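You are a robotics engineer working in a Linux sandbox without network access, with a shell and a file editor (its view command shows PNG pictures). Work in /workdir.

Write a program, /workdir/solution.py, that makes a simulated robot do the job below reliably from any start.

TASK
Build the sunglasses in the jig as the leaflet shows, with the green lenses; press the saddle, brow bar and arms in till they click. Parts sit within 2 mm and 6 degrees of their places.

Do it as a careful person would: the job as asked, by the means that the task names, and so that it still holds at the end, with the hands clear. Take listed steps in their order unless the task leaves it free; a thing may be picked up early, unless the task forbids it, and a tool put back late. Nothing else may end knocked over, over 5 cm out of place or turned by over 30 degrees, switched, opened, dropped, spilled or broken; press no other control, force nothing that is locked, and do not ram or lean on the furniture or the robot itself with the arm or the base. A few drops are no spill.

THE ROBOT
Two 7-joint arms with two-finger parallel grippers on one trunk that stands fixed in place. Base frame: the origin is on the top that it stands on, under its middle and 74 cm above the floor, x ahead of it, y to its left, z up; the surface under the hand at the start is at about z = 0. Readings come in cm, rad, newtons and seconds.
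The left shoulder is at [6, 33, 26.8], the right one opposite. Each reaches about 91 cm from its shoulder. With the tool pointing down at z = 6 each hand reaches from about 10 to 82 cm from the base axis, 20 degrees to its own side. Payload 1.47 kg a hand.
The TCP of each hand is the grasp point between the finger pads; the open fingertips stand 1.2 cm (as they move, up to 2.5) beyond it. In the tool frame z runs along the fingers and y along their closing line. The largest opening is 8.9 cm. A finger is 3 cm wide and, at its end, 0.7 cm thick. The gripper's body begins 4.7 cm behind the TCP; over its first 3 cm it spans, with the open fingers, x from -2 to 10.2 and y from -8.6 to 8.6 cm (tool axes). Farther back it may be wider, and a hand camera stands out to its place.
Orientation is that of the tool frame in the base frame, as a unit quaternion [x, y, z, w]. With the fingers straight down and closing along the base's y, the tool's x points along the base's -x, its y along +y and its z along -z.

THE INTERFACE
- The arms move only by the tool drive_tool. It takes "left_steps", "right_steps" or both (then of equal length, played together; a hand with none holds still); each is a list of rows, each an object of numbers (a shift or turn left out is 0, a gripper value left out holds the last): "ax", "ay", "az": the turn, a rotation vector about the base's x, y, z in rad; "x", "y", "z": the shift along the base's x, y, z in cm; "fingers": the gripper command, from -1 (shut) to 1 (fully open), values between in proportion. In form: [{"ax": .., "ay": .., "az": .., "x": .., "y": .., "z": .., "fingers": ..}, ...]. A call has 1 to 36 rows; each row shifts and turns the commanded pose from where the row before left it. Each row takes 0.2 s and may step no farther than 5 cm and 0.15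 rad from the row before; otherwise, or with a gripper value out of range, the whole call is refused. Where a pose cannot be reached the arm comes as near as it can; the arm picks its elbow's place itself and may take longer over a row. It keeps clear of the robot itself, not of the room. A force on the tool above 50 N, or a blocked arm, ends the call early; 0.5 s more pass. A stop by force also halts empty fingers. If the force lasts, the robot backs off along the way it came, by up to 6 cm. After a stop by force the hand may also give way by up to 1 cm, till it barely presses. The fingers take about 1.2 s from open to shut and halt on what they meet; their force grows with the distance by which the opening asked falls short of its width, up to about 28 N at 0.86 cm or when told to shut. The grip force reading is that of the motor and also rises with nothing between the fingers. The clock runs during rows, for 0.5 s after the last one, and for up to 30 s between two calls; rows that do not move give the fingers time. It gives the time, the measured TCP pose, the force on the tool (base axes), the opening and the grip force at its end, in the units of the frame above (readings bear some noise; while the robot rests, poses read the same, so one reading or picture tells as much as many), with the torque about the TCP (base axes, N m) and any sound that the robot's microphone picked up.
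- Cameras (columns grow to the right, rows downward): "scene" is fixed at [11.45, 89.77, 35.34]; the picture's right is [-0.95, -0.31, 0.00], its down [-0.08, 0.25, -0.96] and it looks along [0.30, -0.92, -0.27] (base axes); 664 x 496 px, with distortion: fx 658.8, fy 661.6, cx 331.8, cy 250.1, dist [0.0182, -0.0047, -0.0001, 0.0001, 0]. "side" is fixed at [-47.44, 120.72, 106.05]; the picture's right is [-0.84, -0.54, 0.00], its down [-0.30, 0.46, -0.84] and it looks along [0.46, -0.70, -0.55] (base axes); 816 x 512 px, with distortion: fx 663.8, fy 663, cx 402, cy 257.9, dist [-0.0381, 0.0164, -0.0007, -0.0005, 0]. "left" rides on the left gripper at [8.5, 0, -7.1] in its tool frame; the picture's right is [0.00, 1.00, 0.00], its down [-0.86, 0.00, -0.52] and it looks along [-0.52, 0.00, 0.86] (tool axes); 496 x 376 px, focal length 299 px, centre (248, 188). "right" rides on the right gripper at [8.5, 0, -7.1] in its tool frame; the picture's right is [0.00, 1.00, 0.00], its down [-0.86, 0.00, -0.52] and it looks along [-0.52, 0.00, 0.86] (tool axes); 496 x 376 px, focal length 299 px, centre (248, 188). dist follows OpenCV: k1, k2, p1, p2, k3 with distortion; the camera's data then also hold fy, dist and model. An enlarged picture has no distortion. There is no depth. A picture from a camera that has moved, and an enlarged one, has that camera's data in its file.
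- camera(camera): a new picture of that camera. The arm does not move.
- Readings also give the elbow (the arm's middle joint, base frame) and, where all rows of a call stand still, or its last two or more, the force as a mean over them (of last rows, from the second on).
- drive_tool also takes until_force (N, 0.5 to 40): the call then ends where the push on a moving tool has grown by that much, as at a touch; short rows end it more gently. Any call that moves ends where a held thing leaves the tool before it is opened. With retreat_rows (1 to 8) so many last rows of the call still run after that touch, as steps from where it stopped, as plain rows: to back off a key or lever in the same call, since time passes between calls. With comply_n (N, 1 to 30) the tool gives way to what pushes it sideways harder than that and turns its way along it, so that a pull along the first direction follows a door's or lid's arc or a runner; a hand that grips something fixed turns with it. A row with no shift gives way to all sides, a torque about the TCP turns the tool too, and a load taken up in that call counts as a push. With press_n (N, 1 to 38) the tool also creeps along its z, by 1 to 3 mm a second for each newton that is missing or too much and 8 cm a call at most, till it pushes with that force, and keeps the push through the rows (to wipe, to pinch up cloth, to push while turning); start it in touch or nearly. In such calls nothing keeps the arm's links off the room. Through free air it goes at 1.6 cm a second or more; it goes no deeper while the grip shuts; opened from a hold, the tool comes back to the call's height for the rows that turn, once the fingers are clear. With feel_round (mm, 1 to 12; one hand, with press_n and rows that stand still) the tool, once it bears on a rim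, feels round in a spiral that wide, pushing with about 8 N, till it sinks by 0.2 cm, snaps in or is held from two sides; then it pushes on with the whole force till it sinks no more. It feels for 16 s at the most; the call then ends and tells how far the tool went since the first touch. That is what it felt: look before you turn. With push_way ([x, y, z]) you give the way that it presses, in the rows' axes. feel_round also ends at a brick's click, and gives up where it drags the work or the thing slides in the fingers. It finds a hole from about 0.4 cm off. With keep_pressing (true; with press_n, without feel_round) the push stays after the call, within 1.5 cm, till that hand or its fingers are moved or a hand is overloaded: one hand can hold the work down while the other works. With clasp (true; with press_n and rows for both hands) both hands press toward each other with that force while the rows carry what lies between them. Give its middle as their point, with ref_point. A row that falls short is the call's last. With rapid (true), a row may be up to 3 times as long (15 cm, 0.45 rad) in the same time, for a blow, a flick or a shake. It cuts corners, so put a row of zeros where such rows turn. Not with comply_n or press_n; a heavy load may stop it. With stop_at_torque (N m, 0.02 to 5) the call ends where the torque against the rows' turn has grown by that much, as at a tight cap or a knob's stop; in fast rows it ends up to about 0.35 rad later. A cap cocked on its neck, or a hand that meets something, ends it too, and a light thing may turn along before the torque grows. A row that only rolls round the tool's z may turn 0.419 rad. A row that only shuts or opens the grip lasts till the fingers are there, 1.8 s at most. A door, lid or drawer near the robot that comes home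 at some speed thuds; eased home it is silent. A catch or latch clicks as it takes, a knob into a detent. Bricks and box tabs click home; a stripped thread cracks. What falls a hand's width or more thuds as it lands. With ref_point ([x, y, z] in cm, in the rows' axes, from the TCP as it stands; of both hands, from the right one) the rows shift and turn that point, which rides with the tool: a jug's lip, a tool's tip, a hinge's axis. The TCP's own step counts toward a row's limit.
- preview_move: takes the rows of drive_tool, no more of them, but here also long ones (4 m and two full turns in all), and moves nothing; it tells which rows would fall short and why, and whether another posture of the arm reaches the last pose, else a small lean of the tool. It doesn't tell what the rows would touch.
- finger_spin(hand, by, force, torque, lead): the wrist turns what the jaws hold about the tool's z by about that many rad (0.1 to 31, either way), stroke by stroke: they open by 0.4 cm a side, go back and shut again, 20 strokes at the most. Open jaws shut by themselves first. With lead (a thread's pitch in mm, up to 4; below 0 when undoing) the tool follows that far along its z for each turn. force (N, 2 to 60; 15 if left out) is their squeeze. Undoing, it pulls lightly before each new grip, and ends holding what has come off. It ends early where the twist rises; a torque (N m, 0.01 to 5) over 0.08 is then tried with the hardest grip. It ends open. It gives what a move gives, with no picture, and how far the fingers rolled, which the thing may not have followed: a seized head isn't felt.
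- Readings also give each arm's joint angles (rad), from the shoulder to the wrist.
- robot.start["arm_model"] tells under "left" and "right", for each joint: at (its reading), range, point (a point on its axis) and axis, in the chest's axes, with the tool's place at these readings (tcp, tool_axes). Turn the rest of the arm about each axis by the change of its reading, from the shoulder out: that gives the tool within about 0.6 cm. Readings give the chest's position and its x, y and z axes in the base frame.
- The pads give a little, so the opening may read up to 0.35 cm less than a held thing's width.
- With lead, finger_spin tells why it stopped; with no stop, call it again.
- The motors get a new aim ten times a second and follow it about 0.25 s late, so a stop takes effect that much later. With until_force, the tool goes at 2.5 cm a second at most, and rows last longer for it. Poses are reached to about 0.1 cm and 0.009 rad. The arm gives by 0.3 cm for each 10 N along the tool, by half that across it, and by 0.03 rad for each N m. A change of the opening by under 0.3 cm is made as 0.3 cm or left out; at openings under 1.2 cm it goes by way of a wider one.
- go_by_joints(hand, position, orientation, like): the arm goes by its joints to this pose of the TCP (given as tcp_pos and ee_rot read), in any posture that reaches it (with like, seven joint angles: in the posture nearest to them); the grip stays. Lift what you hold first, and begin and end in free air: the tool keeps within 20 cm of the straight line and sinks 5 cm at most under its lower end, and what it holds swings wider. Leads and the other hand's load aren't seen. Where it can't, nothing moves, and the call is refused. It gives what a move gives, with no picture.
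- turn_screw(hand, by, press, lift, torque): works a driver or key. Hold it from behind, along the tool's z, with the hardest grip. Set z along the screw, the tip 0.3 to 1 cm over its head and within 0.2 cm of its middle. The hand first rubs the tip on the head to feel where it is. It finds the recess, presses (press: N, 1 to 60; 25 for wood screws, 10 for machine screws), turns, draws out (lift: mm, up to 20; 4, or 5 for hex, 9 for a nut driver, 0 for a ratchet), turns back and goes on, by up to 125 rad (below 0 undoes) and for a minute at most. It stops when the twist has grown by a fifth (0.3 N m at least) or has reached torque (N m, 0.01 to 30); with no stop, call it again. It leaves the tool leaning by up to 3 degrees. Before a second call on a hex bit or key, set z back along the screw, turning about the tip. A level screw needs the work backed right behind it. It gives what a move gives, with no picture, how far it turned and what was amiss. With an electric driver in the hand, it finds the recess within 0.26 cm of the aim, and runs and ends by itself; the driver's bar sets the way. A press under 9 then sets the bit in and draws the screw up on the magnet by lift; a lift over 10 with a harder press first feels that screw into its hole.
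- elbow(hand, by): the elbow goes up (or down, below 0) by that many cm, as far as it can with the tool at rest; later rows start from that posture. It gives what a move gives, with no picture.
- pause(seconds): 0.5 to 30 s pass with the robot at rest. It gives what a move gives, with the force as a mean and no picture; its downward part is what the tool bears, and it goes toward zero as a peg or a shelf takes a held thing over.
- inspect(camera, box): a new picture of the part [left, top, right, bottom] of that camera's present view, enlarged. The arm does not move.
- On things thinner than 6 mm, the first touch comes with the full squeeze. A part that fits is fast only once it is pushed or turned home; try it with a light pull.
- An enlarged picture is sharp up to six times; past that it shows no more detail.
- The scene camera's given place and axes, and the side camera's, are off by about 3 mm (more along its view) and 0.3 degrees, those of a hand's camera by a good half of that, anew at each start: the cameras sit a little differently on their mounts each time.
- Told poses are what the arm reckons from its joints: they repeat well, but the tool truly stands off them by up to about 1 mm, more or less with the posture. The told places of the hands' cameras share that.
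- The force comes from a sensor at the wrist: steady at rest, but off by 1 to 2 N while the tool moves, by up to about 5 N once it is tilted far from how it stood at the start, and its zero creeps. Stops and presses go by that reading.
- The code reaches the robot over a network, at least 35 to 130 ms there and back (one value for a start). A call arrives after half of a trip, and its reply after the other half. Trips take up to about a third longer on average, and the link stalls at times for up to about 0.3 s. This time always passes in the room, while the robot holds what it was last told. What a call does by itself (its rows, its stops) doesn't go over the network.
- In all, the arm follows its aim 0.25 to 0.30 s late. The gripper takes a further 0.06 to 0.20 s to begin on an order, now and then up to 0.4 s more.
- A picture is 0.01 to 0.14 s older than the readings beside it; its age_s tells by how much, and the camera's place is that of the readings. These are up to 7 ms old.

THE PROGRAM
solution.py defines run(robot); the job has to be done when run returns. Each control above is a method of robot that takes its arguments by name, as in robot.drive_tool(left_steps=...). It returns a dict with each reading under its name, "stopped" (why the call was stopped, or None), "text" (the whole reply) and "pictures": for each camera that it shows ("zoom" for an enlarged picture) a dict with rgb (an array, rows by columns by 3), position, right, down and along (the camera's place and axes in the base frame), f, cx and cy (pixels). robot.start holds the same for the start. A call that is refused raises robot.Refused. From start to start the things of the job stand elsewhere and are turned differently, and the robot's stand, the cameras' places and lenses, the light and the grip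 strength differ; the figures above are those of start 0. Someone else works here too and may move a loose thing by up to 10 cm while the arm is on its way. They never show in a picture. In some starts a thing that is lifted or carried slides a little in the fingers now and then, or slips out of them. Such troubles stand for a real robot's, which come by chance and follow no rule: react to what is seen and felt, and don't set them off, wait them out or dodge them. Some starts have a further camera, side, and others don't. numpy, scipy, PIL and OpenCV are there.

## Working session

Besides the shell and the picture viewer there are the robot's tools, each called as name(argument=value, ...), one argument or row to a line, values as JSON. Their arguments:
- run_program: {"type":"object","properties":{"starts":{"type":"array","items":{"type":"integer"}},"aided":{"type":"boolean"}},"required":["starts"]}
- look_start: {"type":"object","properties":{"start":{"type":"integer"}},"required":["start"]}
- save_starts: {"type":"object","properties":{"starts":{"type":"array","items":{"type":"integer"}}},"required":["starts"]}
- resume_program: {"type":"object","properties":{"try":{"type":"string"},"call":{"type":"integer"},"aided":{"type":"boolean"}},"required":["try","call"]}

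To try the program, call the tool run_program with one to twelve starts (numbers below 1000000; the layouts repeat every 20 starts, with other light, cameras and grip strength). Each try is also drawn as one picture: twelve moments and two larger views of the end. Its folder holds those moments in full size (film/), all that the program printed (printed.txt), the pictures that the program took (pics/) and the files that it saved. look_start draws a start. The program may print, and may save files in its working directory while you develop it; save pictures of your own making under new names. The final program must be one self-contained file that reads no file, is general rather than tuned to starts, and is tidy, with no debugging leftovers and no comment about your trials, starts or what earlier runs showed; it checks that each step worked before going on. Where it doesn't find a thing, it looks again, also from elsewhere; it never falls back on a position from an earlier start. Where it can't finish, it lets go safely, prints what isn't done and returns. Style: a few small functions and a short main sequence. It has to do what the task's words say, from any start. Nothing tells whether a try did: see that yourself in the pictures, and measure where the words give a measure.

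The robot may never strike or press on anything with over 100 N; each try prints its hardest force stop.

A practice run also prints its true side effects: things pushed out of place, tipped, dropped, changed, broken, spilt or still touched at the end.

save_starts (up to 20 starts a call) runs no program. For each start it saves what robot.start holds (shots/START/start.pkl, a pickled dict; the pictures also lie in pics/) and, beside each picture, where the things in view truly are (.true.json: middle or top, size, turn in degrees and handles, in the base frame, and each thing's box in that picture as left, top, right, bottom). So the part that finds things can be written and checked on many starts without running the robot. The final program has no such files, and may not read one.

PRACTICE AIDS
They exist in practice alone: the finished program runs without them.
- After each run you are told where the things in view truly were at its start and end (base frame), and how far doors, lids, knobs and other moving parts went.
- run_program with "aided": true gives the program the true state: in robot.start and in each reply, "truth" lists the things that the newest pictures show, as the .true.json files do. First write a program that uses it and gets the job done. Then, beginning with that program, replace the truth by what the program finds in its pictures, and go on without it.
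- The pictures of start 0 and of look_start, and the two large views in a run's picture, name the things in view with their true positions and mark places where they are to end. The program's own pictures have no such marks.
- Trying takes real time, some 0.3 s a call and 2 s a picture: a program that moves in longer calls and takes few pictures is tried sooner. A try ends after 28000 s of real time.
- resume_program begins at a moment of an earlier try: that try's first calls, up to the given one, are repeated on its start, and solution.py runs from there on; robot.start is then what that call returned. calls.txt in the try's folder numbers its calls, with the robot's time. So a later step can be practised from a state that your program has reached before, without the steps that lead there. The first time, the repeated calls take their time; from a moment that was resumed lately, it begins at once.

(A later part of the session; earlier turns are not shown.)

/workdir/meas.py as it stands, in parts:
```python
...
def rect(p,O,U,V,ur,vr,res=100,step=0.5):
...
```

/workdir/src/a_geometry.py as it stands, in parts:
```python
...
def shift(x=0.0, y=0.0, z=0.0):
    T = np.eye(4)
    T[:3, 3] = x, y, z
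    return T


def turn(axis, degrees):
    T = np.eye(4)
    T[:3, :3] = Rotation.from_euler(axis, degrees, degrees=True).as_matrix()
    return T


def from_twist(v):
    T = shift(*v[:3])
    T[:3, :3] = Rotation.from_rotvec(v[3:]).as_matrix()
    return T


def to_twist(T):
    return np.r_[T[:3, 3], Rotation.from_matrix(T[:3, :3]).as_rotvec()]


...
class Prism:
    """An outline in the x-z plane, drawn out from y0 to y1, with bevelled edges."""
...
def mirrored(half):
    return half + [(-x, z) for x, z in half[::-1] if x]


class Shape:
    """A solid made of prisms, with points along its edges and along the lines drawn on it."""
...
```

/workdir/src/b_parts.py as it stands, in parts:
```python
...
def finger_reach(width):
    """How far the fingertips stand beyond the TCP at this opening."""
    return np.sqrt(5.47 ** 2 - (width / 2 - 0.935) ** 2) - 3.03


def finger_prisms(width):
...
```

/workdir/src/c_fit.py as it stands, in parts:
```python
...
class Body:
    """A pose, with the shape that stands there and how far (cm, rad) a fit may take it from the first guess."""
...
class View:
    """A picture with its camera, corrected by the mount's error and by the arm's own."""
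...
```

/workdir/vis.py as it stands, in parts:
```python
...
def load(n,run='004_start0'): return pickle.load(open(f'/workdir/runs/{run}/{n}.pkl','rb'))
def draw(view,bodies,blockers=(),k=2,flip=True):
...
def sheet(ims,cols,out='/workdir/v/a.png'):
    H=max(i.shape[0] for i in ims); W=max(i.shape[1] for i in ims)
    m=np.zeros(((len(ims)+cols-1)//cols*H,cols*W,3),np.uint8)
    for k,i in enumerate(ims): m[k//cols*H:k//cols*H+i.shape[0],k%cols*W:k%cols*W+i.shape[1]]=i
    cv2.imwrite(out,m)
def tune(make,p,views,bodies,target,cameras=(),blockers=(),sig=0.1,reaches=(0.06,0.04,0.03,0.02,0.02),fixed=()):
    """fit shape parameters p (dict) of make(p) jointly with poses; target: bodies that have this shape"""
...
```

```bash
cd /workdir && cat src/e_hand.py src/f_route.py xp.py vis.py solution.py
```

```text
# ---------------------------------------------------------------- the hands

class Trouble(Exception):
    """A step did not work out."""


class Hand:
    """One arm with its gripper and camera."""

    def __init__(self, cell, side):
        self.cell, self.side = cell, side
        self.chain = Chain(cell.now["arm_model"][side], np.array(cell.now["chest position"]))
        self.mount = Body(None, np.eye(4), [0.2] * 3 + [0.003] * 3)
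        self.aim = self.T
        self.load = None

    @property
    def T(self):
        T = shift(*self.cell.now[self.side + "_tcp_pos"])
        T[:3, :3] = Rotation.from_quat(self.cell.now[self.side + "_ee_rot"]).as_matrix()
        return T

    @property
    def joints(self):
        return np.array(self.cell.now[self.side + "_joint angles"])

    @property
    def width(self):
        return self.cell.now[self.side + "_width"]

    @property
    def force(self):
        return np.array(self.cell.now[self.side + "_ft_force"])

    def drive(self, poses, width=None, **options):
        """One row to each pose; tells why the call stopped, if it did."""
        rows = []
        for T in poses:
            step = np.r_[T[:3, 3] - self.aim[:3, 3], to_twist(T @ inv(self.aim))[3:]]
            rows.append(dict(zip(("x", "y", "z", "ax", "ay", "az"), map(float, step))))
            if width is not None:
                rows[-1]["fingers"] = float(np.clip(width / 4.435 - 1, -1, 1))
            self.aim = T
        stopped = self.cell.call("drive_tool", **{self.side + "_steps": rows}, **options)["stopped"]
        if stopped or "press_n" in options or "comply_n" in options:
            self.aim = self.T
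        return stopped

    def move(self, goal, step=2.5, **options):
        """Go straight to the goal, that many cm a row."""
        way, swing = goal[:3, 3] - self.aim[:3, 3], to_twist(goal @ inv(self.aim))[3:]
        count = int(np.clip(np.ceil(max(np.linalg.norm(way) / step, np.linalg.norm(swing) / 0.12)), 1, 36))
        poses = [from_twist(np.r_[0, 0, 0, swing * k / count]) @ self.aim for k in range(1, count + 1)]
        for k, T in enumerate(poses, 1):
            T[:3, 3] = self.aim[:3, 3] + way * k / count
        return self.drive(poses, **options)

    def grip(self, width):
        self.drive([self.aim], width)

    def rest(self):
        """Stand still for a moment, for a steady force reading."""
        self.drive([self.aim] * 2)
        return self.force

    def jump(self, goal, q):
        quaternion = Rotation.from_matrix(goal[:3, :3]).as_quat()
        stopped = self.cell.call("go_by_joints", hand=self.side, position=goal[:3, 3].tolist(),
                                 orientation=quaternion.tolist(), like=q.tolist())["stopped"]
        self.aim = self.T if stopped else goal
        return stopped

    def picture(self):
        return View(self.cell.robot.camera(camera=self.side)["pictures"][self.side], self.mount)

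    def zoom(self, points, margin=0.6):
        """An enlarged picture that takes in the points."""
        camera = apply(inv(self.T @ CAMERA @ self.mount.T), points)
        uv = camera[:, :2] / camera[:, 2:] * 298.8 + [248, 188]
        half = np.ptp(uv, axis=0) / 2 + margin * 298.8 / camera[:, 2].min()
        half = np.array([248, 188]) * np.clip((half / [248, 188]).max(), 1 / 6, 1)
        middle = np.clip((uv.min(0) + uv.max(0)) / 2, half, [496, 376] - half)
        frame = [int(round(v)) for v in (*(middle - half), *(middle + half))]
        return View(self.cell.robot.inspect(camera=self.side, box=frame)["pictures"]["zoom"], self.mount)


def viewpoint(target, distance, heading, pitch, lift=0):
    """The tool pose whose camera sees the target along this heading and pitch, lift degrees off its axis, away from the fingers."""
    eye = apply(shift(*target) @ turn("z", heading) @ turn("y", pitch), [-distance, 0, 0])
    return shift(*eye) @ turn("z", heading) @ turn("y", pitch - lift - 58.77) @ DOWN @ shift(*-CAMERA[:3, 3])


# ---------------------------------------------------------------- getting about

TRAVEL_HEIGHT = 7.0


def balls(hand, q):
    """Balls round the arm, the hand and its load in these postures; the first five lie on the upper arm and forearm."""
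    T, centres, radii = hand.chain.spheres(q)
    y, tip = hand.width / 2, finger_reach(hand.width)
    local = [(0, 0, -10, 5.8), (8.9, 0, -8.4, 2.8), (-4.5, 0, -10, 2.8)]
    local += [ball for s in (1, -1) for ball in ((0, s * (y + 0.3), tip - 1.4, 1.9), (0, s * (y + 1), tip - 4, 2), (0, s * (3 + 0.8 * y), -6, 2.8))]
    if hand.load:
        local += [(*p, 0.6) for p in apply(hand.load.T, hand.load.shape.hull)]
    local = np.array(local)
    return np.concatenate([centres, local[:, :3] @ T[:, :3, :3].transpose(0, 2, 1) + T[:, None, :3, 3]], 1), np.r_[radii, local[:, 3]]


def room_gap(hand, q, floor=TRAVEL_HEIGHT, other_q=None):
    """For each posture, what is left (cm) beyond the needed distance from the room and from the rest of the robot."""
    cell, other = hand.cell, hand.other
    centres, radii = balls(hand, q)
    x, y, z = centres.transpose(2, 0, 1)
    gaps = [y - radii - cell.right_wall - 3, cell.far_wall - x - radii - 2, np.hypot(x, y) - radii - np.where(z < 22, 9, 6), 3 * (z - radii - floor)]
    if cell.leaflet:
        gaps.append(cell.leaflet.shape.distance(apply(inv(cell.leaflet.T), centres.reshape(-1, 3))).reshape(x.shape) - radii - 1.5)
    for shoulder in hand.chain.points[0], other.chain.points[0]:
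        gaps.append((np.linalg.norm([x - shoulder[0], y - shoulder[1], np.maximum(z - shoulder[2] - 3, 0)], axis=0) - radii - 7)[:, 6:])
    if other_q is not False:
        theirs, their_radii = balls(other, other.joints if other_q is None else other_q)
        apart = np.linalg.norm(centres[:, :, None] - theirs[0], axis=3) - radii[:, None] - their_radii
        gaps.append((apart - np.where(np.maximum(radii[:, None], their_radii) > 4, 2.5, 0.5)).min(2))
    return np.min([gap.min(1) for gap in gaps], axis=0)


def awkwardness(hand, q, gap):
    near_limits = np.maximum(0.4 - hand.chain.slack(q), 0)
    wrist = np.maximum(0.45 - q[:, 5], 0)
    return 0.5 * np.abs(q[:, 2]) + 8 * near_limits + 6 * wrist + 0.4 * np.maximum(4 - gap, 0)


def choose_posture(hand, goal, then=(), **room):
    """The best posture at the goal from which straight moves also reach the later poses: its cost and joints, or None."""
    q = later = hand.chain.postures(goal)
    if len(q) == 0:
        return None
    gap = room_gap(hand, q, **room)
    cost, good = awkwardness(hand, q, gap), gap > 0
    for T in then:
        before = later
        later, reached = hand.chain.solve(T, before)
        gap = room_gap(hand, later, **{**room, "floor": -9})
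        good &= reached & (gap > 0) & (np.abs(later - before).max(1) < 1.0)
        cost = np.maximum(cost, awkwardness(hand, later, gap))
    if not good.any():
        return None
    best = np.argmin(np.where(good, cost + 0.1 * np.abs(q - hand.joints).sum(1), np.inf))
    return cost[best], q[best]


def leg_is_free(hand, a, b):
    """Whether the joints can go straight from one posture to the other."""
    s = np.linspace(0, 1, int(8 + 10 * np.abs(b - a).max()))[:, None]
    q = a + s * (b - a)
    p = hand.chain.forward(q)[0][:, :3, 3]
    if np.linalg.norm(p - (p[0] + s * (p[-1] - p[0])), axis=1).max() > 16 or p[:, 2].min() < min(p[0, 2], p[-1, 2]) - 3.5:
        return False
    gap = room_gap(hand, q)
    return gap.min() > min(0, gap[0] - 0.3, gap[-1] - 0.3)


def routes(hand, goal):
    """Lists of postures that lead freely to the goal posture, short ones first."""
    start, rng = hand.joints, np.random.default_rng(0)

    def raised(q):
        return q + 0.7 * (np.array([q[0], -0.35, q[2], 2.05, 0, 1.4, q[6]]) - q)

    options = [[], [raised((start + goal) / 2)], [raised(start)], [raised(goal)], [raised(start), raised(goal)]]
    for k in range(300):
        options.append([raised(start + s * (goal - start)) + rng.normal(0, 0.15 + k / 600, 7) for s in np.sort(rng.random(1 + k % 2))])
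    for stops in options:
        path = [start, *stops, goal]
        if all(hand.chain.slack(q[None])[0] > 0.1 for q in stops) and all(leg_is_free(hand, a, b) for a, b in zip(path, path[1:])):
            yield stops


def travel(hand, goal, q=None, then=()):
    """Go through free air to the goal, in a posture that keeps the whole arm clear."""
    if q is None:
        choice = choose_posture(hand, goal, then)
        if choice is None:
            raise Trouble(f"the {hand.side} hand cannot reach a pose")
        q = choice[1]
    for attempt in range(4):
        stops = next(itertools.islice(routes(hand, q), attempt, None), None)
        if stops is None:
            break
        try:
            for T, posture in [(hand.chain.forward(stop)[0][0], stop) for stop in stops] + [(goal, q)]:
                if hand.jump(T, posture):
                    raise Trouble(f"the {hand.side} arm was stopped on its way")
            return
        except hand.cell.robot.Refused:
            continue
    raise Trouble(f"the {hand.side} arm found no way")
# experiment base
import pickle,glob,re
for f in sorted(glob.glob('/workdir/src/[a-f]_*.py')): exec(compile(open(f).read(),f,'exec'))
from vis import draw,sheet
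np.set_printoptions(precision=3,suppress=True,linewidth=170)
class X:
    def __init__(s,robot):
        s.robot=robot; s.now=dict(robot.start)
        s.now.setdefault('arm_model',pickle.load(open('/workdir/shots/0/start.pkl','rb'))['arm_model'])
        s.L,s.R=Hand(s,'left'),Hand(s,'right')
        s.L.other,s.R.other=s.R,s.L; s.right_wall=-59.5; s.far_wall=75; s.leaflet=Body(LEAFLET,shift(53.3,.5,0))
        s.R.mount.T=s.R.mount.guess=from_twist(np.array([-0.021,0.062,0.194,0.002,-0.003,0.001]))
        s.L.mount.T=s.L.mount.guess=from_twist(np.array([0.153,-0.179,-0.15,-0.002,0,0.002]))
    def call(s,name,**a):
        s.now=getattr(s.robot,name)(**a)
        extra=[l for l in s.now['text'].split('\n') if not re.match(r'(left|right|chest|time|hardest|stops so)',l)]
        if extra: print('   >>',' | '.join(extra)[:230])
        return s.now
    def go(s,h,T,then=()): travel(h,T,then=then)
    def keep(s,v,name,h=None):
        d=dict(rgb=v.rgb,f=v.f,cx=v.centre[0]+.5,cy=v.centre[1]+.5,position=v.told[:3,3],right=v.told[:3,0],down=v.told[:3,1],along=v.told[:3,2],TL=s.L.T,TR=s.R.T,wl=s.L.width,wr=s.R.width)
        pickle.dump(d,open(name+'.pkl','wb')); cv2.imwrite(name+'.png',v.rgb[...,::-1]); return v
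def around(p,r): return np.array(p)+r*np.r_[np.eye(3),-np.eye(3)]
def grasp(x,z,w,lean=0,flip=False):
    "fingers closing along the part's y; tip middle at (x,0,z)"
    return shift(x,0,z)@turn('y',lean)@turn('z',180 if flip else 0)@DOWN@shift(0,0,-finger_reach(w))
JT=shift(35.92,.49,0)@turn('z',-90)
import pickle,glob
for f in sorted(glob.glob('/workdir/src/[a-d]_*.py')): exec(compile(open(f).read(),f,'exec'))
def load(n,run='004_start0'): return pickle.load(open(f'/workdir/runs/{run}/{n}.pkl','rb'))
def draw(view,bodies,blockers=(),k=2,flip=True):
    im=cv2.resize(view.rgb[...,::-1],None,fx=k,fy=k,interpolation=cv2.INTER_CUBIC)
    for b in bodies:
        s=Sighting(view,b,(*bodies,*blockers),0.02)
        if not len(s.points): continue
        for uv,n,c in zip(s.uv,s.normal,s.contour):
            t=n[::-1]*[1,-1]; p=(uv+.5)*k-.5
            cv2.line(im,tuple(np.round((p-2*t)*16).astype(int)),tuple(np.round((p+2*t)*16).astype(int)),(0,255,0) if c else (255,255,0),1,cv2.LINE_AA,4)
    return im[::-1,::-1].copy() if flip else im
def sheet(ims,cols,out='/workdir/v/a.png'):
    H=max(i.shape[0] for i in ims); W=max(i.shape[1] for i in ims)
    m=np.zeros(((len(ims)+cols-1)//cols*H,cols*W,3),np.uint8)
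    for k,i in enumerate(ims): m[k//cols*H:k//cols*H+i.shape[0],k%cols*W:k%cols*W+i.shape[1]]=i
    cv2.imwrite(out,m)
def tune(make,p,views,bodies,target,cameras=(),blockers=(),sig=0.1,reaches=(0.06,0.04,0.03,0.02,0.02),fixed=()):
    """fit shape parameters p (dict) of make(p) jointly with poses; target: bodies that have this shape"""
    keys=[k for k in p if k not in fixed]; p0=dict(p)
    from scipy.spatial import cKDTree
    for reach in reaches:
        sh=make(p)
        for b in target: b.shape=sh
        alt=[make({**p,k:p[k]+0.004}) for k in keys]
        free=[b for b in (*bodies,*cameras) if b.give is not None]; col={id(b):slice(6*i,6*i+6) for i,b in enumerate(free)}; n0=6*len(free)
        S=[s for s in (Sighting(v,b,(*bodies,*blockers),reach) for v in views for b in getattr(v,'only',bodies)) if len(s.points)]
        for s in S:
            s.D=None
            if s.body in target:
                eye=apply(inv(s.body.T),s.view.T[:3,3]); D=[]
                o=sh.outline(eye); _,j=cKDTree(o[0]).query(s.points); tg=o[2][j]
                for a in alt:
                    q=a.outline(eye); d,i=cKDTree(np.c_[q[0],q[2]*.5]).query(np.c_[s.points,tg*.5]); dd=q[0][i]-s.points
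                    dd-=tg*(dd*tg).sum(1)[:,None]; dd[np.linalg.norm(dd,axis=1)>0.012]=0
                    D.append(dd/0.004)
                s.D=np.array(D); s.base=s.points.copy()
        dp=np.zeros(len(keys))
        for it in range(8):
            H=np.diag(np.concatenate([b.give**-2. for b in free]+[np.full(len(keys),sig**-2.)]))
            g=-H@np.concatenate([to_twist(inv(b.guess)@b.T) for b in free]+[np.array([p[k]-p0[k] for k in keys])+dp])
            for s in S:
                if s.D is not None: s.points=s.base+np.einsum('k,knj->nj',dp,s.D)
                gap,w,slope,cam=s.pull(reach); local=slope@(inv(s.view.T)@s.body.T)[:3,:3]
                J=np.zeros((len(gap),len(g)))
                if id(s.body) in col: J[:,col[id(s.body)]]=np.c_[local,np.cross(s.points,local)]
                for c in s.view.mount,s.view.slop:
                    if id(c) in col: J[:,col[id(c)]]=-np.c_[slope,np.cross(cam,slope)]
                if s.D is not None: J[:,n0:]=np.einsum('knj,nj->nk',s.D,local)
                w=w/(2+reach*s.scale)**2; H+=J.T@(J*w[:,None]); g+=J.T@(gap*w)
            st=np.linalg.solve(H,g); dp+=st[n0:]
            for b in free: b.T=b.T@from_twist(st[col[id(b)]])
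        for k,d in zip(keys,dp): p[k]+=d
    sd=np.sqrt(np.diag(np.linalg.inv(H)))[n0:]
    for b in target: b.shape=make(p)
    print(' '.join(f'{k}={p[k]:.3f}'+('?' if s>0.03 else '') for k,s in zip(keys,sd)))
    return p
np.set_printoptions(precision=3,suppress=True,linewidth=160)
import sys; sys.path.insert(0,'/workdir')
from xp import *
def run(robot):
    x=X(robot); L,R=x.L,x.R
    Sg=inv(shift(0,.55,.15)@turn('x',-55)@turn('z',90)@DOWN@shift(0,0,-finger_reach(.9)))
    P=shift(30,1,16)@turn('z',-90)
    x.go(L,P@inv(Sg)); c=(P@shift(z=-.8))[:3,3]; x.keep(L.zoom(around(c,1.7),.3),'sad_own')
    for k,(hd,pt) in enumerate([(90,0),(50,5),(20,15),(120,10)]):
        try:
            x.go(R,viewpoint(c,20,hd,pt)); x.keep(R.zoom(around(c,1.6),.3),f'sadh{k}')
        except Trouble as e: print(k,e)
```

```bash
cd /workdir && ls runs/010_start0 runs/008_start0 && cat mont.py && python mont.py 2 1.5 n runs/010_start0/sad_own.png runs/010_start0/sadh0.png
```

```text
runs/008_start0:
calls.txt
film
film.png
lens0.pkl
lens0.png
lens1.pkl
lens1.png
lens_own0.pkl
lens_own0.png
lens_own1.pkl
lens_own1.png
lens_own2.pkl
lens_own2.png
pics
printed.txt
sad0.pkl
sad0.png
sad150.pkl
sad150.png
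sad60.pkl
sad60.png
sadfit.png
solution.py

runs/010_start0:
calls.txt
film
film.png
pics
printed.txt
sad_own.pkl
sad_own.png
sadh0.pkl
sadh0.png
solution.py
import sys,cv2,numpy as np
def mont(out,cols,files,scale=1,flip=False):
    ims=[]
    for f in files:
        im=cv2.imread(f)
        if flip: im=im[::-1,::-1].copy()
        im=cv2.resize(im,None,fx=scale,fy=scale,interpolation=cv2.INTER_CUBIC if scale>1 else cv2.INTER_AREA)
        cv2.putText(im,f.split('/')[-1][:-4],(4,16),0,0.55,(0,0,255),2); ims.append(im)
    H=max(i.shape[0] for i in ims); W=max(i.shape[1] for i in ims)
    rows=(len(ims)+cols-1)//cols
    m=np.zeros((rows*H,cols*W,3),np.uint8)
    for k,i in enumerate(ims): m[k//cols*H:k//cols*H+i.shape[0],k%cols*W:k%cols*W+i.shape[1]]=i
    cv2.imwrite(out,m)
if __name__=='__main__':
    mont('/workdir/v/a.png',int(sys.argv[1]),sys.argv[4:],float(sys.argv[2]),sys.argv[3]=='f')
```

View /workdir/v/a.png

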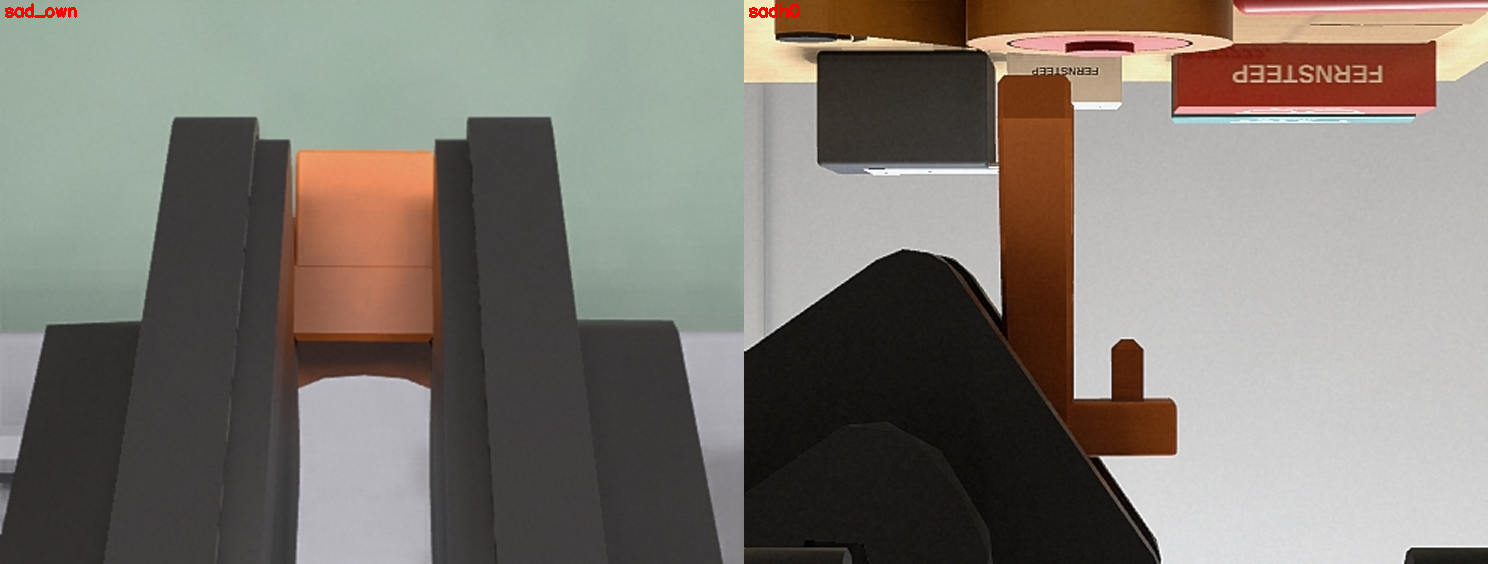

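```bash
cd /workdir && cat meas.py t_hand.py | head -80; cat runs/008_start0/solution.py; cat runs/008_start0/printed.txt | head -40; python mont.py 3 1 f runs/008_start0/lens0.png runs/008_start0/lens1.png runs/008_start0/lens_own0.png runs/008_start0/sad0.png runs/008_start0/sad60.png runs/008_start0/sad150.png
```

```text
import pickle,numpy as np,cv2
from scipy.spatial.transform import Rotation as Rot
def load(n,run='004_start0'): return pickle.load(open(f'/workdir/runs/{run}/{n}.pkl','rb'))
def ray(p,u,v):
    u=495-u%496; v=375-v%376
    d=p['along']+p['right']*(u+.5-p['cx'])/p['f']+p['down']*(v+.5-p['cy'])/p['f']
    return p['position'],d/np.linalg.norm(d)
def tri(obs,run='004_start0'):
    A=np.zeros((3,3));b=np.zeros(3);L=[]
    for n,u,v in obs:
        c,d=ray(load(n,run),u,v); M=np.eye(3)-np.outer(d,d);A+=M;b+=M@c;L.append((M,c))
    x=np.linalg.solve(A,b)
    return x,max(np.linalg.norm(M@(x-c)) for M,c in L)
def proj(p,P):
    q=(P-p['position'])@np.array([p['right'],p['down'],p['along']]).T
    return q[...,:2]/q[...,2:]*p['f']+[p['cx']-.5,p['cy']-.5]
def rect(p,O,U,V,ur,vr,res=100,step=0.5):
    u=np.arange(ur[0],ur[1],1/res); v=np.arange(vr[1],vr[0],-1/res)
    P=np.array(O)+u[None,:,None]*np.array(U)+v[:,None,None]*np.array(V)
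    m=proj(p,P).astype('f4'); im=cv2.remap(p['rgb'],m[...,0],m[...,1],cv2.INTER_CUBIC)[...,::-1].copy()
    ov=im.copy()
    for a in np.arange(np.ceil(ur[0]/step)*step,ur[1],step):
        x=int(round((a-ur[0])*res)); cv2.line(ov,(x,0),(x,im.shape[0]),(255,255,0),1); cv2.putText(im,f'{a:.1f}',(x+1,10),0,.35,(0,0,255),1);cv2.putText(ov,f'{a:.1f}',(x+1,10),0,.35,(0,0,255),1)
    for a in np.arange(np.ceil(vr[0]/step)*step,vr[1],step):
        y=int(round((vr[1]-a)*res)); cv2.line(ov,(0,y),(im.shape[1],y),(255,255,0),1); cv2.putText(im,f'{a:.1f}',(0,y-1),0,.35,(0,0,255),1);cv2.putText(ov,f'{a:.1f}',(0,y-1),0,.35,(0,0,255),1)
    return cv2.addWeighted(im,.7,ov,.3,0)
from vis import *
import meas
mr=Body(None,from_twist(np.array([-0.021,0.062,0.194,0.002,-0.003,0.001])))
ml=Body(None,from_twist(np.array([0.153,-0.179,-0.15,-0.002,0,0.002])))
def tool(d):
    T=shift(*d['tcp']); T[:3,:3]=Rotation.from_quat(d['rot']).as_matrix(); return T
def mk(w):
  def make(p):
    g=type('o',(),p); pr=[]
    tip=g.tip
    for s in (1,-1):
        h=w/2+g.gap
        o=lambda a,z,r,top:[(-a,top),(a,top),(a,z-r),(a-.3*r,z-.3*r),(a-r,z),(-a+r,z),(-a+.3*r,z-.3*r),(-a,z-r)]
        pr+=[Prism(o(g.a0,tip-g.pz,.3,tip-3.8),s*h,s*(h+g.t0)),Prism(o(g.a,tip,g.r,tip-3.9),s*(h+g.t0),s*(h+g.t)),Prism(o(g.ra,tip-g.rz,.6,tip-3.9),s*(h+g.t),s*(h+g.rt))]
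    return Shape(pr,0.15)
  return make
ims=[]
for n,w in (('own1',8.87),('own0',4.4),('own-0.8',0.8),('own-1',0.0)):
    d=load(n,'005_start0'); v=View(d,mr)
    p=dict(tip=-2.95+np.sqrt(5.47**2-(w/2-.935)**2),gap=0,a0=1.5,pz=.1,t0=.1,a=1.6,r=.35,t=.6,ra=.85,rz=.8,rt=1.3); print(p['tip'])
    V=[v]; b=Body(mk(w)(p),tool(d),[.001]*6)
    tune(mk(w),p,V,[b],[b],fixed=['a0','a','ra','r','pz','t0'],reaches=(.1,.05,.03,.02,.02)); ims.append(draw(v,[b])[:400])
    if n=='own1': print('cam in tool',np.round(inv(tool(d))@v.told,4))
T=shift(36,-5,16)@turn('y',180)
def rc(n,O,U,V,ur,vr,res,step):
    d=dict(load(n,'005_start0')); v=View(d,ml); d['position']=v.T[:3,3]; d['right'],d['down'],d['along']=v.T[:3,:3].T
    return meas.rect(d,O,U,V,ur,vr,res,step)
a=rc('side_all',[36,-5,16],[-1,0,0],[0,0,1],(-8,12),(-3,17),24,2)
b=rc('frontall-1',[36,-5,16],[1,0,0],[0,0,1],(-10,10),(-3,17),24,2)
c=rc('side-1',[35.97,-4.97+.4,16],[-1,0,0],[0,0,1],(-2.5,2.5),(-3,2),96,.5)
e=rc('front-1',[36,-4.99+1.6,15.97],[1,0,0],[0,0,1],(-2.5,2.5),(-3,2),96,.5)
sheet([np.hstack([a,b]),np.hstack([c,e]),ims[0],ims[2]],2)
def mka(p):
    g=type('o',(),p)
    o=[(g.x0,0),(g.xa,0),(g.xb,g.zb),(g.xc,g.zb),(g.xd,g.zd),(g.xe,g.ze),(g.xf,g.zf),(g.xg,g.zg),(g.xh,g.zh),(g.xi,g.zi),(g.x0,g.zt)]
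    return Shape([Prism(o,-g.t,g.t,.04),box(-g.pw,g.pw,-g.pt,g.pt,-g.pl,0)],.15)
p=dict(x0=-.45,xa=2.5,xb=5.0,zb=.25,xc=8.9,xd=10.45,zd=-.15,xe=12.7,ze=-1.75,xf=13.15,zf=-1.45,xg=13.1,zg=-1.25,xh=10.9,zh=.35,xi=9.1,zi=.85,zt=.95,t=.2,pw=.25,pt=.15,pl=.6)
V=[View(load(n),mr) for n in ['A0','Aa0','Ab0','A1','Aa1','Ab1']]
A=Body(mka(p),shift(33.4,-36.5,3.6)@turn('z',2)@shift(-6.35),[.2,.2,.02,.03,.003,.02])
hb=Body(Shape([box(x,x+1,t*.25,t*.85,-2.4,z) for x,z in ((1.05,.4),(7.85,.6)) for t in (1,-1)],.3),A.T)
fit(V,[A],[hb]); tune(mka,p,V,[A],[A],[],[hb],fixed=['xc']); print(to_twist(A.T))
sheet([draw(V[i],[A],[hb]) for i in (4,5)],2,'/workdir/v/b.png')
import sys; sys.path.insert(0,'/workdir')
from xp import *
def run(robot):
    x=X(robot); L,R=x.L,x.R
    # lens
    G=shift(24.2,-20.4,1.5)@turn('z',-88)
    x.go(L,shift(38,28,28)@turn('z',90)@DOWN)
    g=G@grasp(0,2.4,.2)
    x.go(R,shift(z=7)@g); R.grip(2.0); x.keep(R.zoom(apply(G,LENS.points),1),'lens_own0')
    R.move(g); R.grip(0); print('lens width',R.width,R.rest(),x.now['right_grasp_force']); x.keep(R.zoom(apply(G,LENS.points),1),'lens_own1')
    R.move(shift(z=5)@g,1); print(R.width,R.rest())
    S=shift(36,0,18)@turn('z',0)@DOWN
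    x.go(R,S); c=(S@inv(g)@G@shift(z=1.9))[:3,3]
    for k,(hd,pt) in enumerate([(-90,5),(-130,20)]):
        x.go(L,viewpoint(c,20,hd+360,pt)); x.keep(L.zoom(around(c,2.6),.3),f'lens{k}')
    x.keep(R.zoom(around(c,2.6),.3),'lens_own2')
    x.go(L,shift(38,28,28)@turn('z',90)@DOWN)
    x.go(R,shift(z=5)@g); R.move(shift(z=.1)@g,.5,until_force=3); R.grip(2); R.move(shift(z=7)@g)
    x.go(R,shift(36,-22,28)@turn('z',-90)@DOWN)
    # saddle
    V=[]
    for hd,pt in ((0,85),(60,55),(150,55)):
        x.go(L,viewpoint([39.6,21,1.5],20,hd,pt,10)); V.append(x.keep(L.zoom(around([39.6,21,1.5],1.7)),f'sad{hd}'))
    T=np.eye(4); T[:3,:3]=Rotation.from_matrix(np.array([[-0.533,-0.844,-0.054],[0.233,-0.208,0.95],[-0.813,0.494,0.307]]).T).as_matrix(); T[:3,3]=[38.92,21.41,2.45]
    b=Body(SADDLE,T@shift(0,-.85,-.38),[.5]*3+[.3]*3); fit(V,[b],reaches=(.3,.2,.1,.05,.03)); print(b.T)
    sheet([draw(v,[b],k=1) for v in V],3,'sadfit.png')
    g=b.T@shift(0,.55,.15)@turn('x',-55)@turn('z',90)@DOWN@shift(0,0,-finger_reach(.9))
    print(g)
    x.go(L,shift(z=7)@g); L.grip(2.4); L.move(g,1,until_force=3); L.grip(0); print('saddle width',L.width,L.rest())
    L.move(shift(z=7)@g,1)
    Sg=inv(g)@b.T
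    P=shift(36,2,16)@turn('z',180)
    x.go(L,P@inv(Sg)); c=(P@shift(z=-.8))[:3,3]; x.keep(L.zoom(around(c,1.7),.3),'sad_own')
    for k,(hd,pt) in enumerate([(90,0),(45,5),(0,5)]):
        try:
            x.go(R,viewpoint(c,20,hd,pt)); x.keep(R.zoom(around(c,1.6),.3),f'sadh{k}')
        except Exception as e: print(k,e)
posture differs [-0.295 -1.247  0.906  2.92   0.861  1.388 -1.724] [-0.241 -1.185  0.864  2.927  0.81   1.33  -1.676]
lens width 0.2 [-0.3  0.8 -0.1] 24.3
0.2 [-0.5  0.3 -0.2]
posture differs [ 0.832 -0.022  0.001  2.211 -0.     0.952 -2.309] [ 0.74  -0.019  0.094  2.21  -0.002  0.953 -2.304]
posture differs [ 0.417  0.074 -0.068  2.063  0.656  1.332  0.953] [0.278 0.075 0.077 2.065 0.648 1.328 0.96 ]
posture differs [-0.285 -1.22   0.978  2.953  0.93   1.329 -1.73 ] [-0.236 -1.154  0.935  2.958  0.88   1.267 -1.686]
[[-0.567  0.261 -0.781 38.872]
 [-0.824 -0.178  0.538 21.572]
 [ 0.001  0.949  0.316  1.578]
 [ 0.     0.     0.     1.   ]]
[[-0.789  0.567  0.235 38.33 ]
 [ 0.543  0.824 -0.163 21.948]
 [-0.285 -0.001 -0.958  4.465]
 [ 0.     0.     0.     1.   ]]
saddle width 1.0 [ 0.  -0.3  0. ]
Traceback (most recent call last):
  File "solution.py", line 33, in run
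    x.go(L,P@inv(Sg)); c=(P@shift(z=-.8))[:3,3]; x.keep(L.zoom(around(c,1.7),.3),'sad_own')
    ~~~~^^^^^^^^^^^^^
  File "/workdir/xp.py", line 23, in go
    h.jump(T,q); e=np.abs(h.joints-q).max()
    ~~~~~~^^^^^
  File "/workdir/src/e_hand.py", line 70, in jump
    stopped = self.cell.call("go_by_joints", hand=self.side, position=goal[:3, 3].tolist(),
              ~~~~~~~~~~~~~~^^^^^^^^^^^^^^^^^^^^^^^^^^^^^^^^^^^^^^^^^^^^^^^^^^^^^^^^^^^^^^^
  File "/workdir/xp.py", line 14, in call
    s.now=getattr(s.robot,name)(**a)
          ~~~~~~~~~~~~~~~~~~~~~^^^^^
Refused: it found no way there; nothing moved
```

View /workdir/v/a.png

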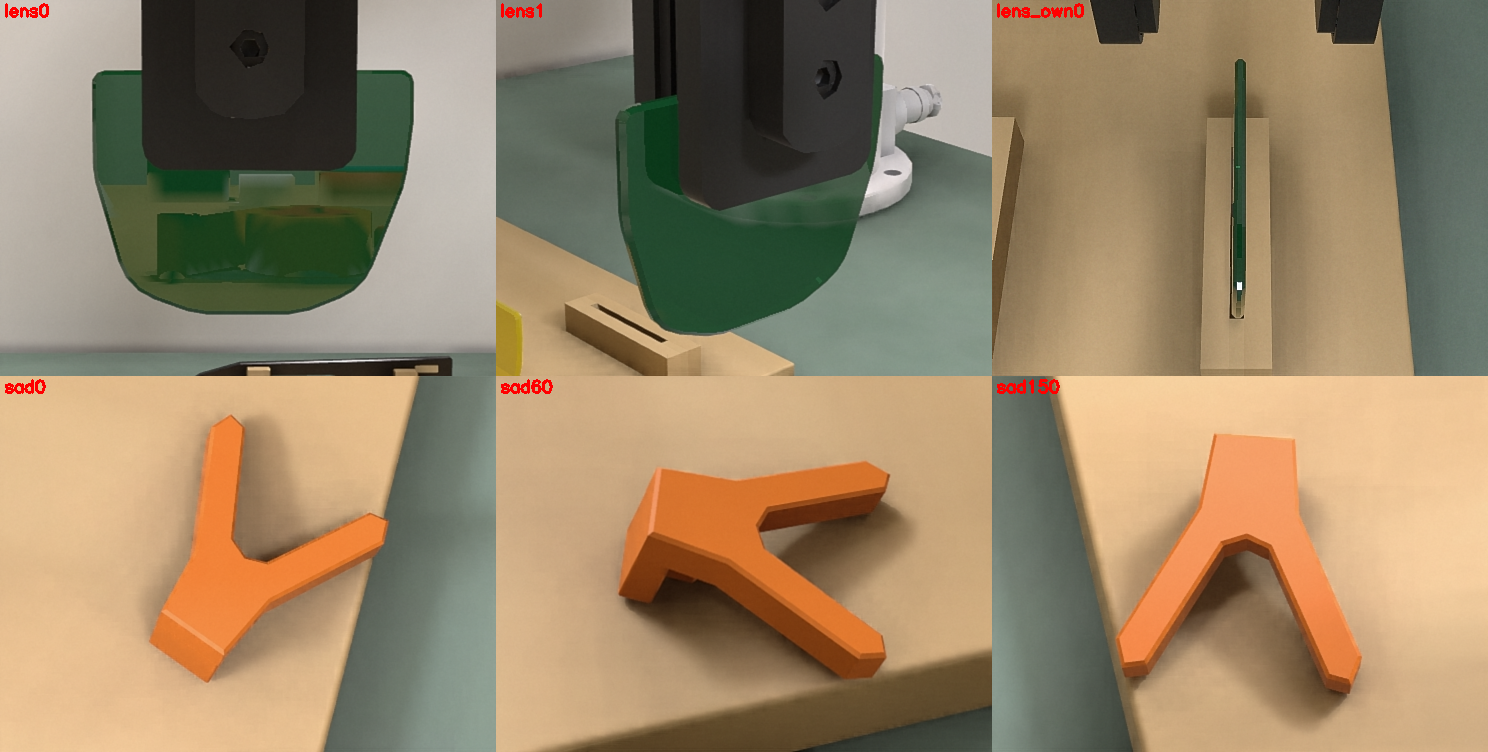

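```bash
cd /workdir && cat > t_lens.py <<'EOF'
from vis import *
mr=Body(None,from_twist(np.array([-0.021,0.062,0.194,0.002,-0.003,0.001])))
ml=Body(None,from_twist(np.array([0.153,-0.179,-0.15,-0.002,0,0.002])))
def grasp(x,z,w): return shift(x,0,z)@DOWN@shift(0,0,-finger_reach(w))
d=[load(n,'008_start0') for n in ('lens0','lens1','lens_own2')]
V=[View(d[0],ml),View(d[1],ml),View(d[2],mr)]
def mk(p):
    g=type('o',(),p)
    half=[(0,0),(g.x1,0),(g.x2,g.z2),(g.x3,g.z3),(g.x4,g.z4),(g.x5,g.z5),(g.x6,g.z6),(g.x6,g.h-.06),(g.x6-.06,g.h)]
    s=Shape([Prism(mirrored(half[1:]),-g.t,g.t,g.b)],.1); return s
p=dict(x1=.6,x2=1.3,z2=.15,x3=1.8,z3=.42,x4=2.03,z4=.75,x5=2.42,z5=2.05,x6=2.5,z6=2.4,h=3.8,t=.1,b=.02)
F=Body(Shape(finger_prisms(.2),.2),d[0]['TR'],[.1]*3+[.01]*3)
L=Body(mk(p),d[0]['TR']@inv(grasp(0,2.4,.2)),[.3,.1,.3,.02,.05,.02])
fit(V,[L,F],reaches=(.2,.1,.05))
tune(mk,p,V,[L,F],[L],fixed=['b'])
print(to_twist(inv(F.T)@L.T@grasp(0,2.4,.2)), to_twist(inv(d[0]['TR'])@F.T))
ims=[draw(v,[L,F],k=1.5) for v in V[:2]]
# saddle
def mks(p):
    g=type('o',(),p)
    body=[(g.w,g.h),(g.x1,g.z1),(g.x2,g.z2),(g.x3,g.z3),(g.x4,g.z4),(g.x5,g.z5),(0,g.z6)]
    peg=[(-g.pw,0),(-g.pw,-g.pl+.07),(-g.pw+.07,-g.pl),(g.pw-.07,-g.pl),(g.pw,-g.pl+.07),(g.pw,0)]
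    return Shape([Prism(mirrored(body),g.y0,g.y1,.03),box(-g.w,g.w,g.yf,g.y0,0,g.h,.03),Prism(peg,-g.pt,g.pt,.0)],.08)
p=dict(w=.45,h=.38,x1=.53,z1=-.45,x2=1.3,z2=-2,x3=1.2,z3=-2.28,x4=.97,z4=-2.22,x5=.27,z5=-.88,z6=-.78,y0=.39,y1=.85,yf=-.35,pw=.2,pt=.11,pl=.45)
V1=[View(load(n,'008_start0'),ml) for n in ('sad0','sad60','sad150')]
T=np.array([[-0.567,0.261,-0.781,38.872],[-0.824,-0.178,0.538,21.572],[0.001,0.949,0.316,1.578],[0,0,0,1]]); T[:3,:3]=Rotation.from_matrix(T[:3,:3]).as_matrix()
A=Body(mks(p),T,[.2]*3+[.1]*3)
d=[load(n,'010_start0') for n in ('sad_own','sadh0')]
V2=[View(d[0],ml),View(d[1],mr)]
B=Body(mks(p),shift(30,1,16)@turn('z',-90),[.2]*3+[.1]*3)
F=Body(Shape(finger_prisms(1.0),.2),d[0]['TL'],[.1]*3+[.01]*3)
fit(V1,[A]); fit(V2,[B,F],reaches=(.15,.1,.05,.03))
for v in V1: v.only=[A]
for v in V2: v.only=[B,F]
tune(mks,p,V1+V2,[A,B,F],[A,B],fixed=['pw'],reaches=(.04,.03,.02,.015,.015))
print(to_twist(inv(shift(30,1,16)@turn('z',-90))@B.T),to_twist(inv(d[0]['TL'])@F.T),A.T)
ims+=[draw(v,[B,F],k=1.5) for v in V2]
sheet(ims,2)
EOF
python t_lens.py
```

```text
x1=0.639? x2=1.287? z2=0.155? x3=1.789? z3=0.418? x4=2.012 z4=0.748? x5=2.387 z5=2.056? x6=2.465 z6=2.431? h=3.812 t=0.074
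[ 0.023  0.078 -0.079  0.036  0.004  0.005] [-0.045 -0.027  0.065 -0.005 -0.008 -0.019]
w=0.448 h=0.384 x1=0.538 z1=-0.497? x2=1.290 z2=-1.995 x3=1.200 z3=-2.303 x4=0.954 z4=-2.235 x5=0.249 z5=-0.895 z6=-0.787 y0=0.388 y1=0.909 yf=-0.336 pt=0.114 pl=0.436
[ 0.051 -0.091  0.014  0.006  0.007 -0.015] [-0.011 -0.027  0.114 -0.002  0.006 -0.007] [[-0.567  0.249 -0.785 38.852]
 [-0.824 -0.169  0.541 21.583]
 [ 0.002  0.954  0.301  1.535]
 [ 0.     0.     0.     1.   ]]
```

View /workdir/v/a.png

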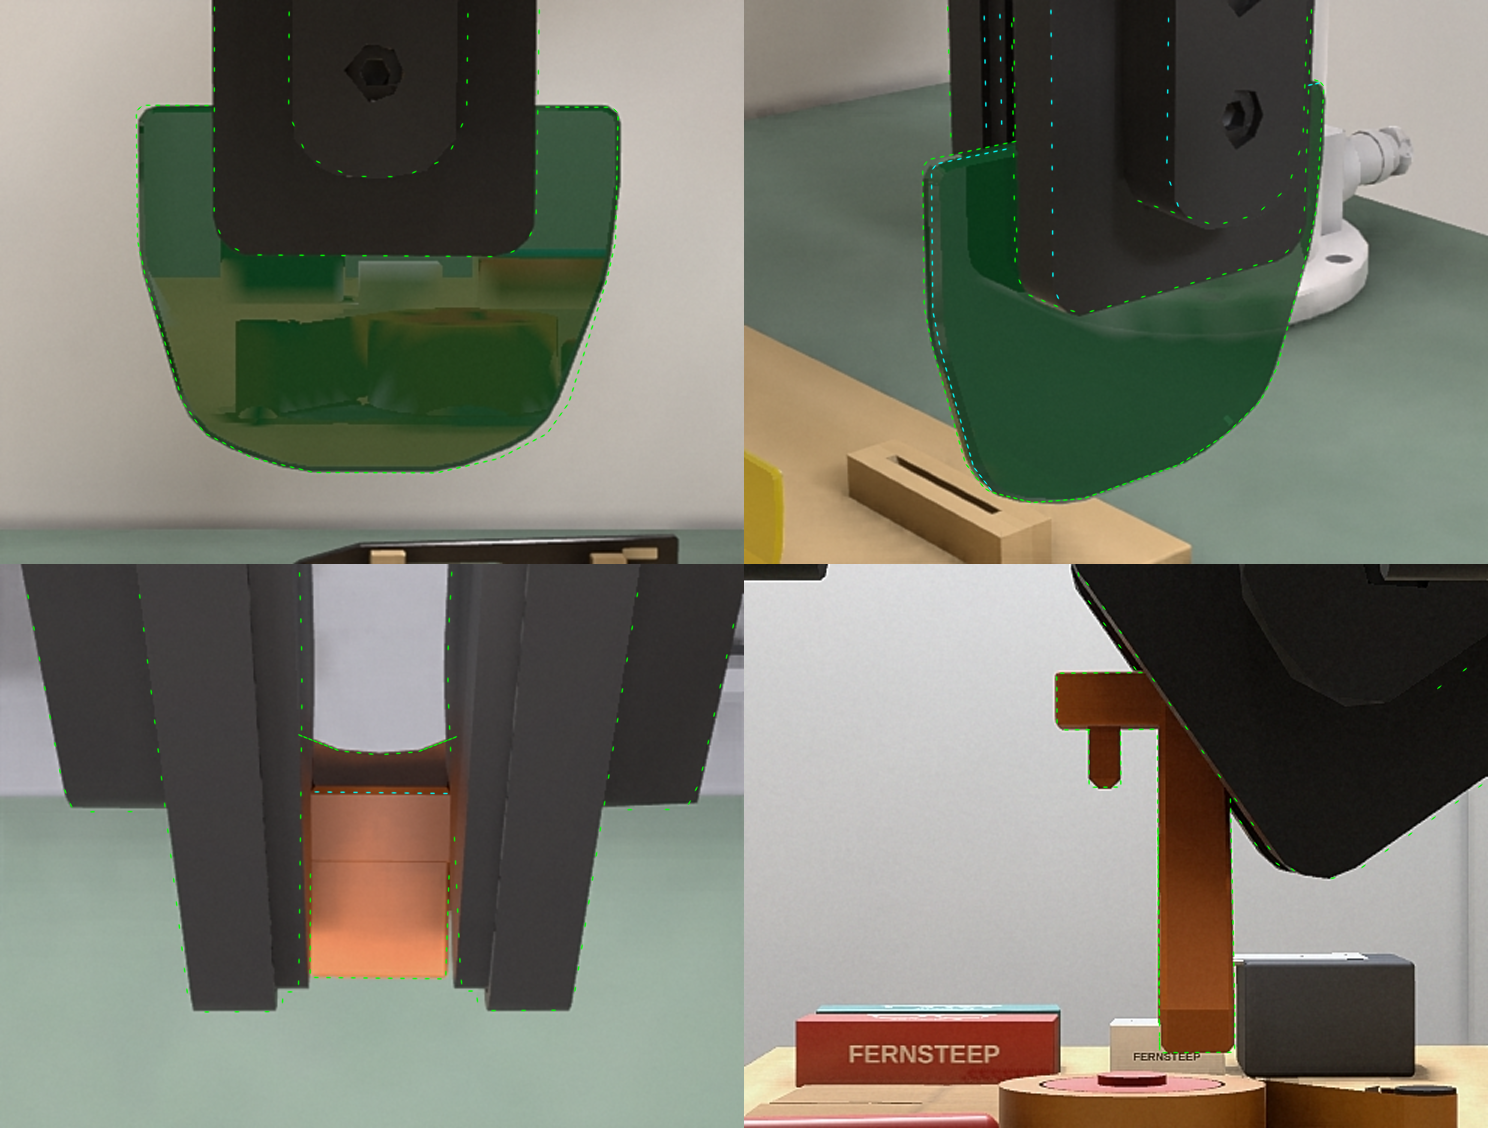

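```bash
cd /workdir && cat tr.py && python - <<'EOF'
import json,glob
for f in sorted(glob.glob('shots/0/**/*.true.json',recursive=True))[:4]:
    print(f)
d=json.load(open(sorted(glob.glob('shots/0/**/*side*.true.json',recursive=True))[0]))
print(json.dumps(d)[:5000])
EOF
```

```text
import json,glob
def truth(s):
    T={}
    for f in glob.glob(f'/workdir/shots/{s%20}/pics/*.true.json'):
        for t in json.load(open(f))['things']:
            T[(t['name'],tuple(t['centre']))]=t
    return [T[k] for k in sorted(T)]
shots/0/pics/000_left.true.json
shots/0/pics/000_right.true.json
shots/0/pics/000_scene.true.json
shots/0/pics/000_side.true.json
{"time_s": 0.0, "things": [{"name": "frame front", "centre": [29.3, 35.3, 3.1], "size": [14.6, 1.8, 3.8], "yaw": -106.0, "tilt": 0, "foot_top_z": [1.2, 5.0], "box": [293, 342, 351, 381]}, {"name": "green lens", "centre": [24.2, -20.4, 3.4], "size": [5.0, 0.2, 3.8], "yaw": -88.0, "tilt": 1, "foot_top_z": [1.5, 5.3], "box": [457, 249, 466, 265]}, {"name": "green lens", "centre": [35.8, -20.0, 3.4], "size": [5.0, 0.2, 3.8], "yaw": -88.0, "tilt": 1, "foot_top_z": [1.5, 5.3], "box": [421, 237, 430, 253]}, {"name": "nose saddle", "centre": [39.6, 21.0, 1.5], "size": [2.6, 1.2, 2.7], "yaw": -125.0, "tilt": 72, "foot_top_z": [0.5, 2.5], "box": [321, 316, 331, 325]}, {"name": "brow bar", "centre": [36.5, 33.2, 2.9], "size": [14.6, 0.7, 1.9], "yaw": -106.0, "tilt": 0, "foot_top_z": [1.9, 3.8], "box": [278, 332, 331, 365]}, {"name": "temple arm", "centre": [33.2, -30.3, 3.2], "size": [0.4, 13.6, 2.8], "yaw": -88.0, "tilt": 0, "foot_top_z": [1.8, 4.6], "box": [430, 228, 472, 241]}, {"name": "temple arm", "centre": [33.4, -36.5, 3.2], "size": [0.4, 13.6, 2.8], "yaw": -88.0, "tilt": 0, "foot_top_z": [1.8, 4.6], "box": [440, 219, 481, 231]},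 {"name": "yellow lens", "centre": [41.6, -19.9, 3.4], "size": [5.0, 0.2, 3.8], "yaw": -88.0, "tilt": 1, "foot_top_z": [1.5, 5.3], "box": [404, 232, 413, 245]}, {"name": "yellow lens", "centre": [30.0, -20.2, 3.4], "size": [5.0, 0.2, 3.8], "yaw": -88.0, "tilt": 1, "foot_top_z": [1.5, 5.3], "box": [439, 243, 448, 258]}, {"name": "frame jig", "centre": [35.9, 0.5, 2.9], "size": [20.0, 17.0, 5.8], "yaw": -90.0, "tilt": 0, "foot_top_z": [0.0, 5.8], "box": [338, 266, 424, 318]}, {"name": "left sunglasses parts board", "centre": [36.0, 33.4, 2.1], "size": [25.0, 25.0, 4.1], "yaw": -106.0, "tilt": 0, "foot_top_z": [0.0, 4.1], "box": [234, 309, 381, 413]}, {"name": "sunglasses leaflet", "centre": [62.9, 0.5, 13.3], "size": [42.0, 19.3, 26.5], "yaw": -90.0, "tilt": 0, "foot_top_z": [0.0, 26.5], "box": [230, 180, 360, 308]}, {"name": "right sunglasses parts board", "centre": [33.3, -28.3, 2.1], "size": [25.0, 25.0, 4.2], "yaw": -88.0, "tilt": 0, "foot_top_z": [0.0, 4.2], "box": [404, 215, 502, 279]}]}
```

```bash
cd /workdir && cat > t_lens2.py <<'EOF'
from vis import *
import meas
ml=Body(None,from_twist(np.array([0.153,-0.179,-0.15,-0.002,0,0.002])))
def grasp(x,z,w): return shift(x,0,z)@DOWN@shift(0,0,-finger_reach(w))
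d=dict(load('lens0','008_start0')); v=View(d,ml); d['position']=v.T[:3,3]; d['right'],d['down'],d['along']=v.T[:3,:3].T
T=d['TR']@inv(grasp(0,2.4,.2)); print(T)
a=meas.rect(d,T[:3,3]+.1*T[:3,1],T[:3,0],T[:3,2],(-3,3),(-.5,4.2),150,.5)
cv2.imwrite('v/a.png',a)
EOF
python t_lens2.py; ls runs/004_start0 runs/003_start0 runs/002_start0| head -120 | tr '\n' ' '
```

```text
[[ 1.     0.006 -0.002 36.   ]
 [-0.006  1.     0.002  0.03 ]
 [ 0.002 -0.002  1.    13.204]
 [ 0.     0.     0.     1.   ]]
runs/002_start0: calls.txt film film.png pics printed.txt solution.py  runs/003_start0: F0.pkl F0.png F1.pkl F1.png F2.pkl F2.png F3.pkl F3.png Fe0.pkl Fe0.png Fe1.pkl Fe1.png Fe2.pkl Fe2.png Fe3.pkl Fe3.png Fm0.pkl Fm0.png Fm1.pkl Fm1.png Fm2.pkl Fm2.png Fm3.pkl Fm3.png L0.pkl L0.png L1.pkl L1.png L2.pkl L2.png L3.pkl L3.png L4.pkl L4.png L5.pkl L5.png L6.pkl L6.png S0.pkl S0.png S1.pkl S1.png S2.pkl S2.png S3.pkl S3.png calls.txt film film.png pics printed.txt solution.py  runs/004_start0: A0.pkl A0.png A1.pkl A1.png Aa0.pkl Aa0.png Aa1.pkl Aa1.png Ab0.pkl Ab0.png Ab1.pkl Ab1.png B0.pkl B0.png B1.pkl B1.png B2.pkl B2.png Ba0.pkl Ba0.png Ba1.pkl Ba1.png Ba2.pkl Ba2.png Be0.pkl Be0.png F0.pkl F0.png F1.pkl F1.png F2.pkl F2.png Fa0.pkl Fa0.png Fa1.pkl Fa1.png Fa2.pkl Fa2.png Fe0.pkl Fe0.png Fm0.pkl Fm0.png Fm1.pkl Fm1.png Fm2.pkl Fm2.png G0.pkl G0.png G1.pkl G1.png GG0.pkl GG0.png GG1.pkl GG1.png J0.pkl J0.png J1.pkl 
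```

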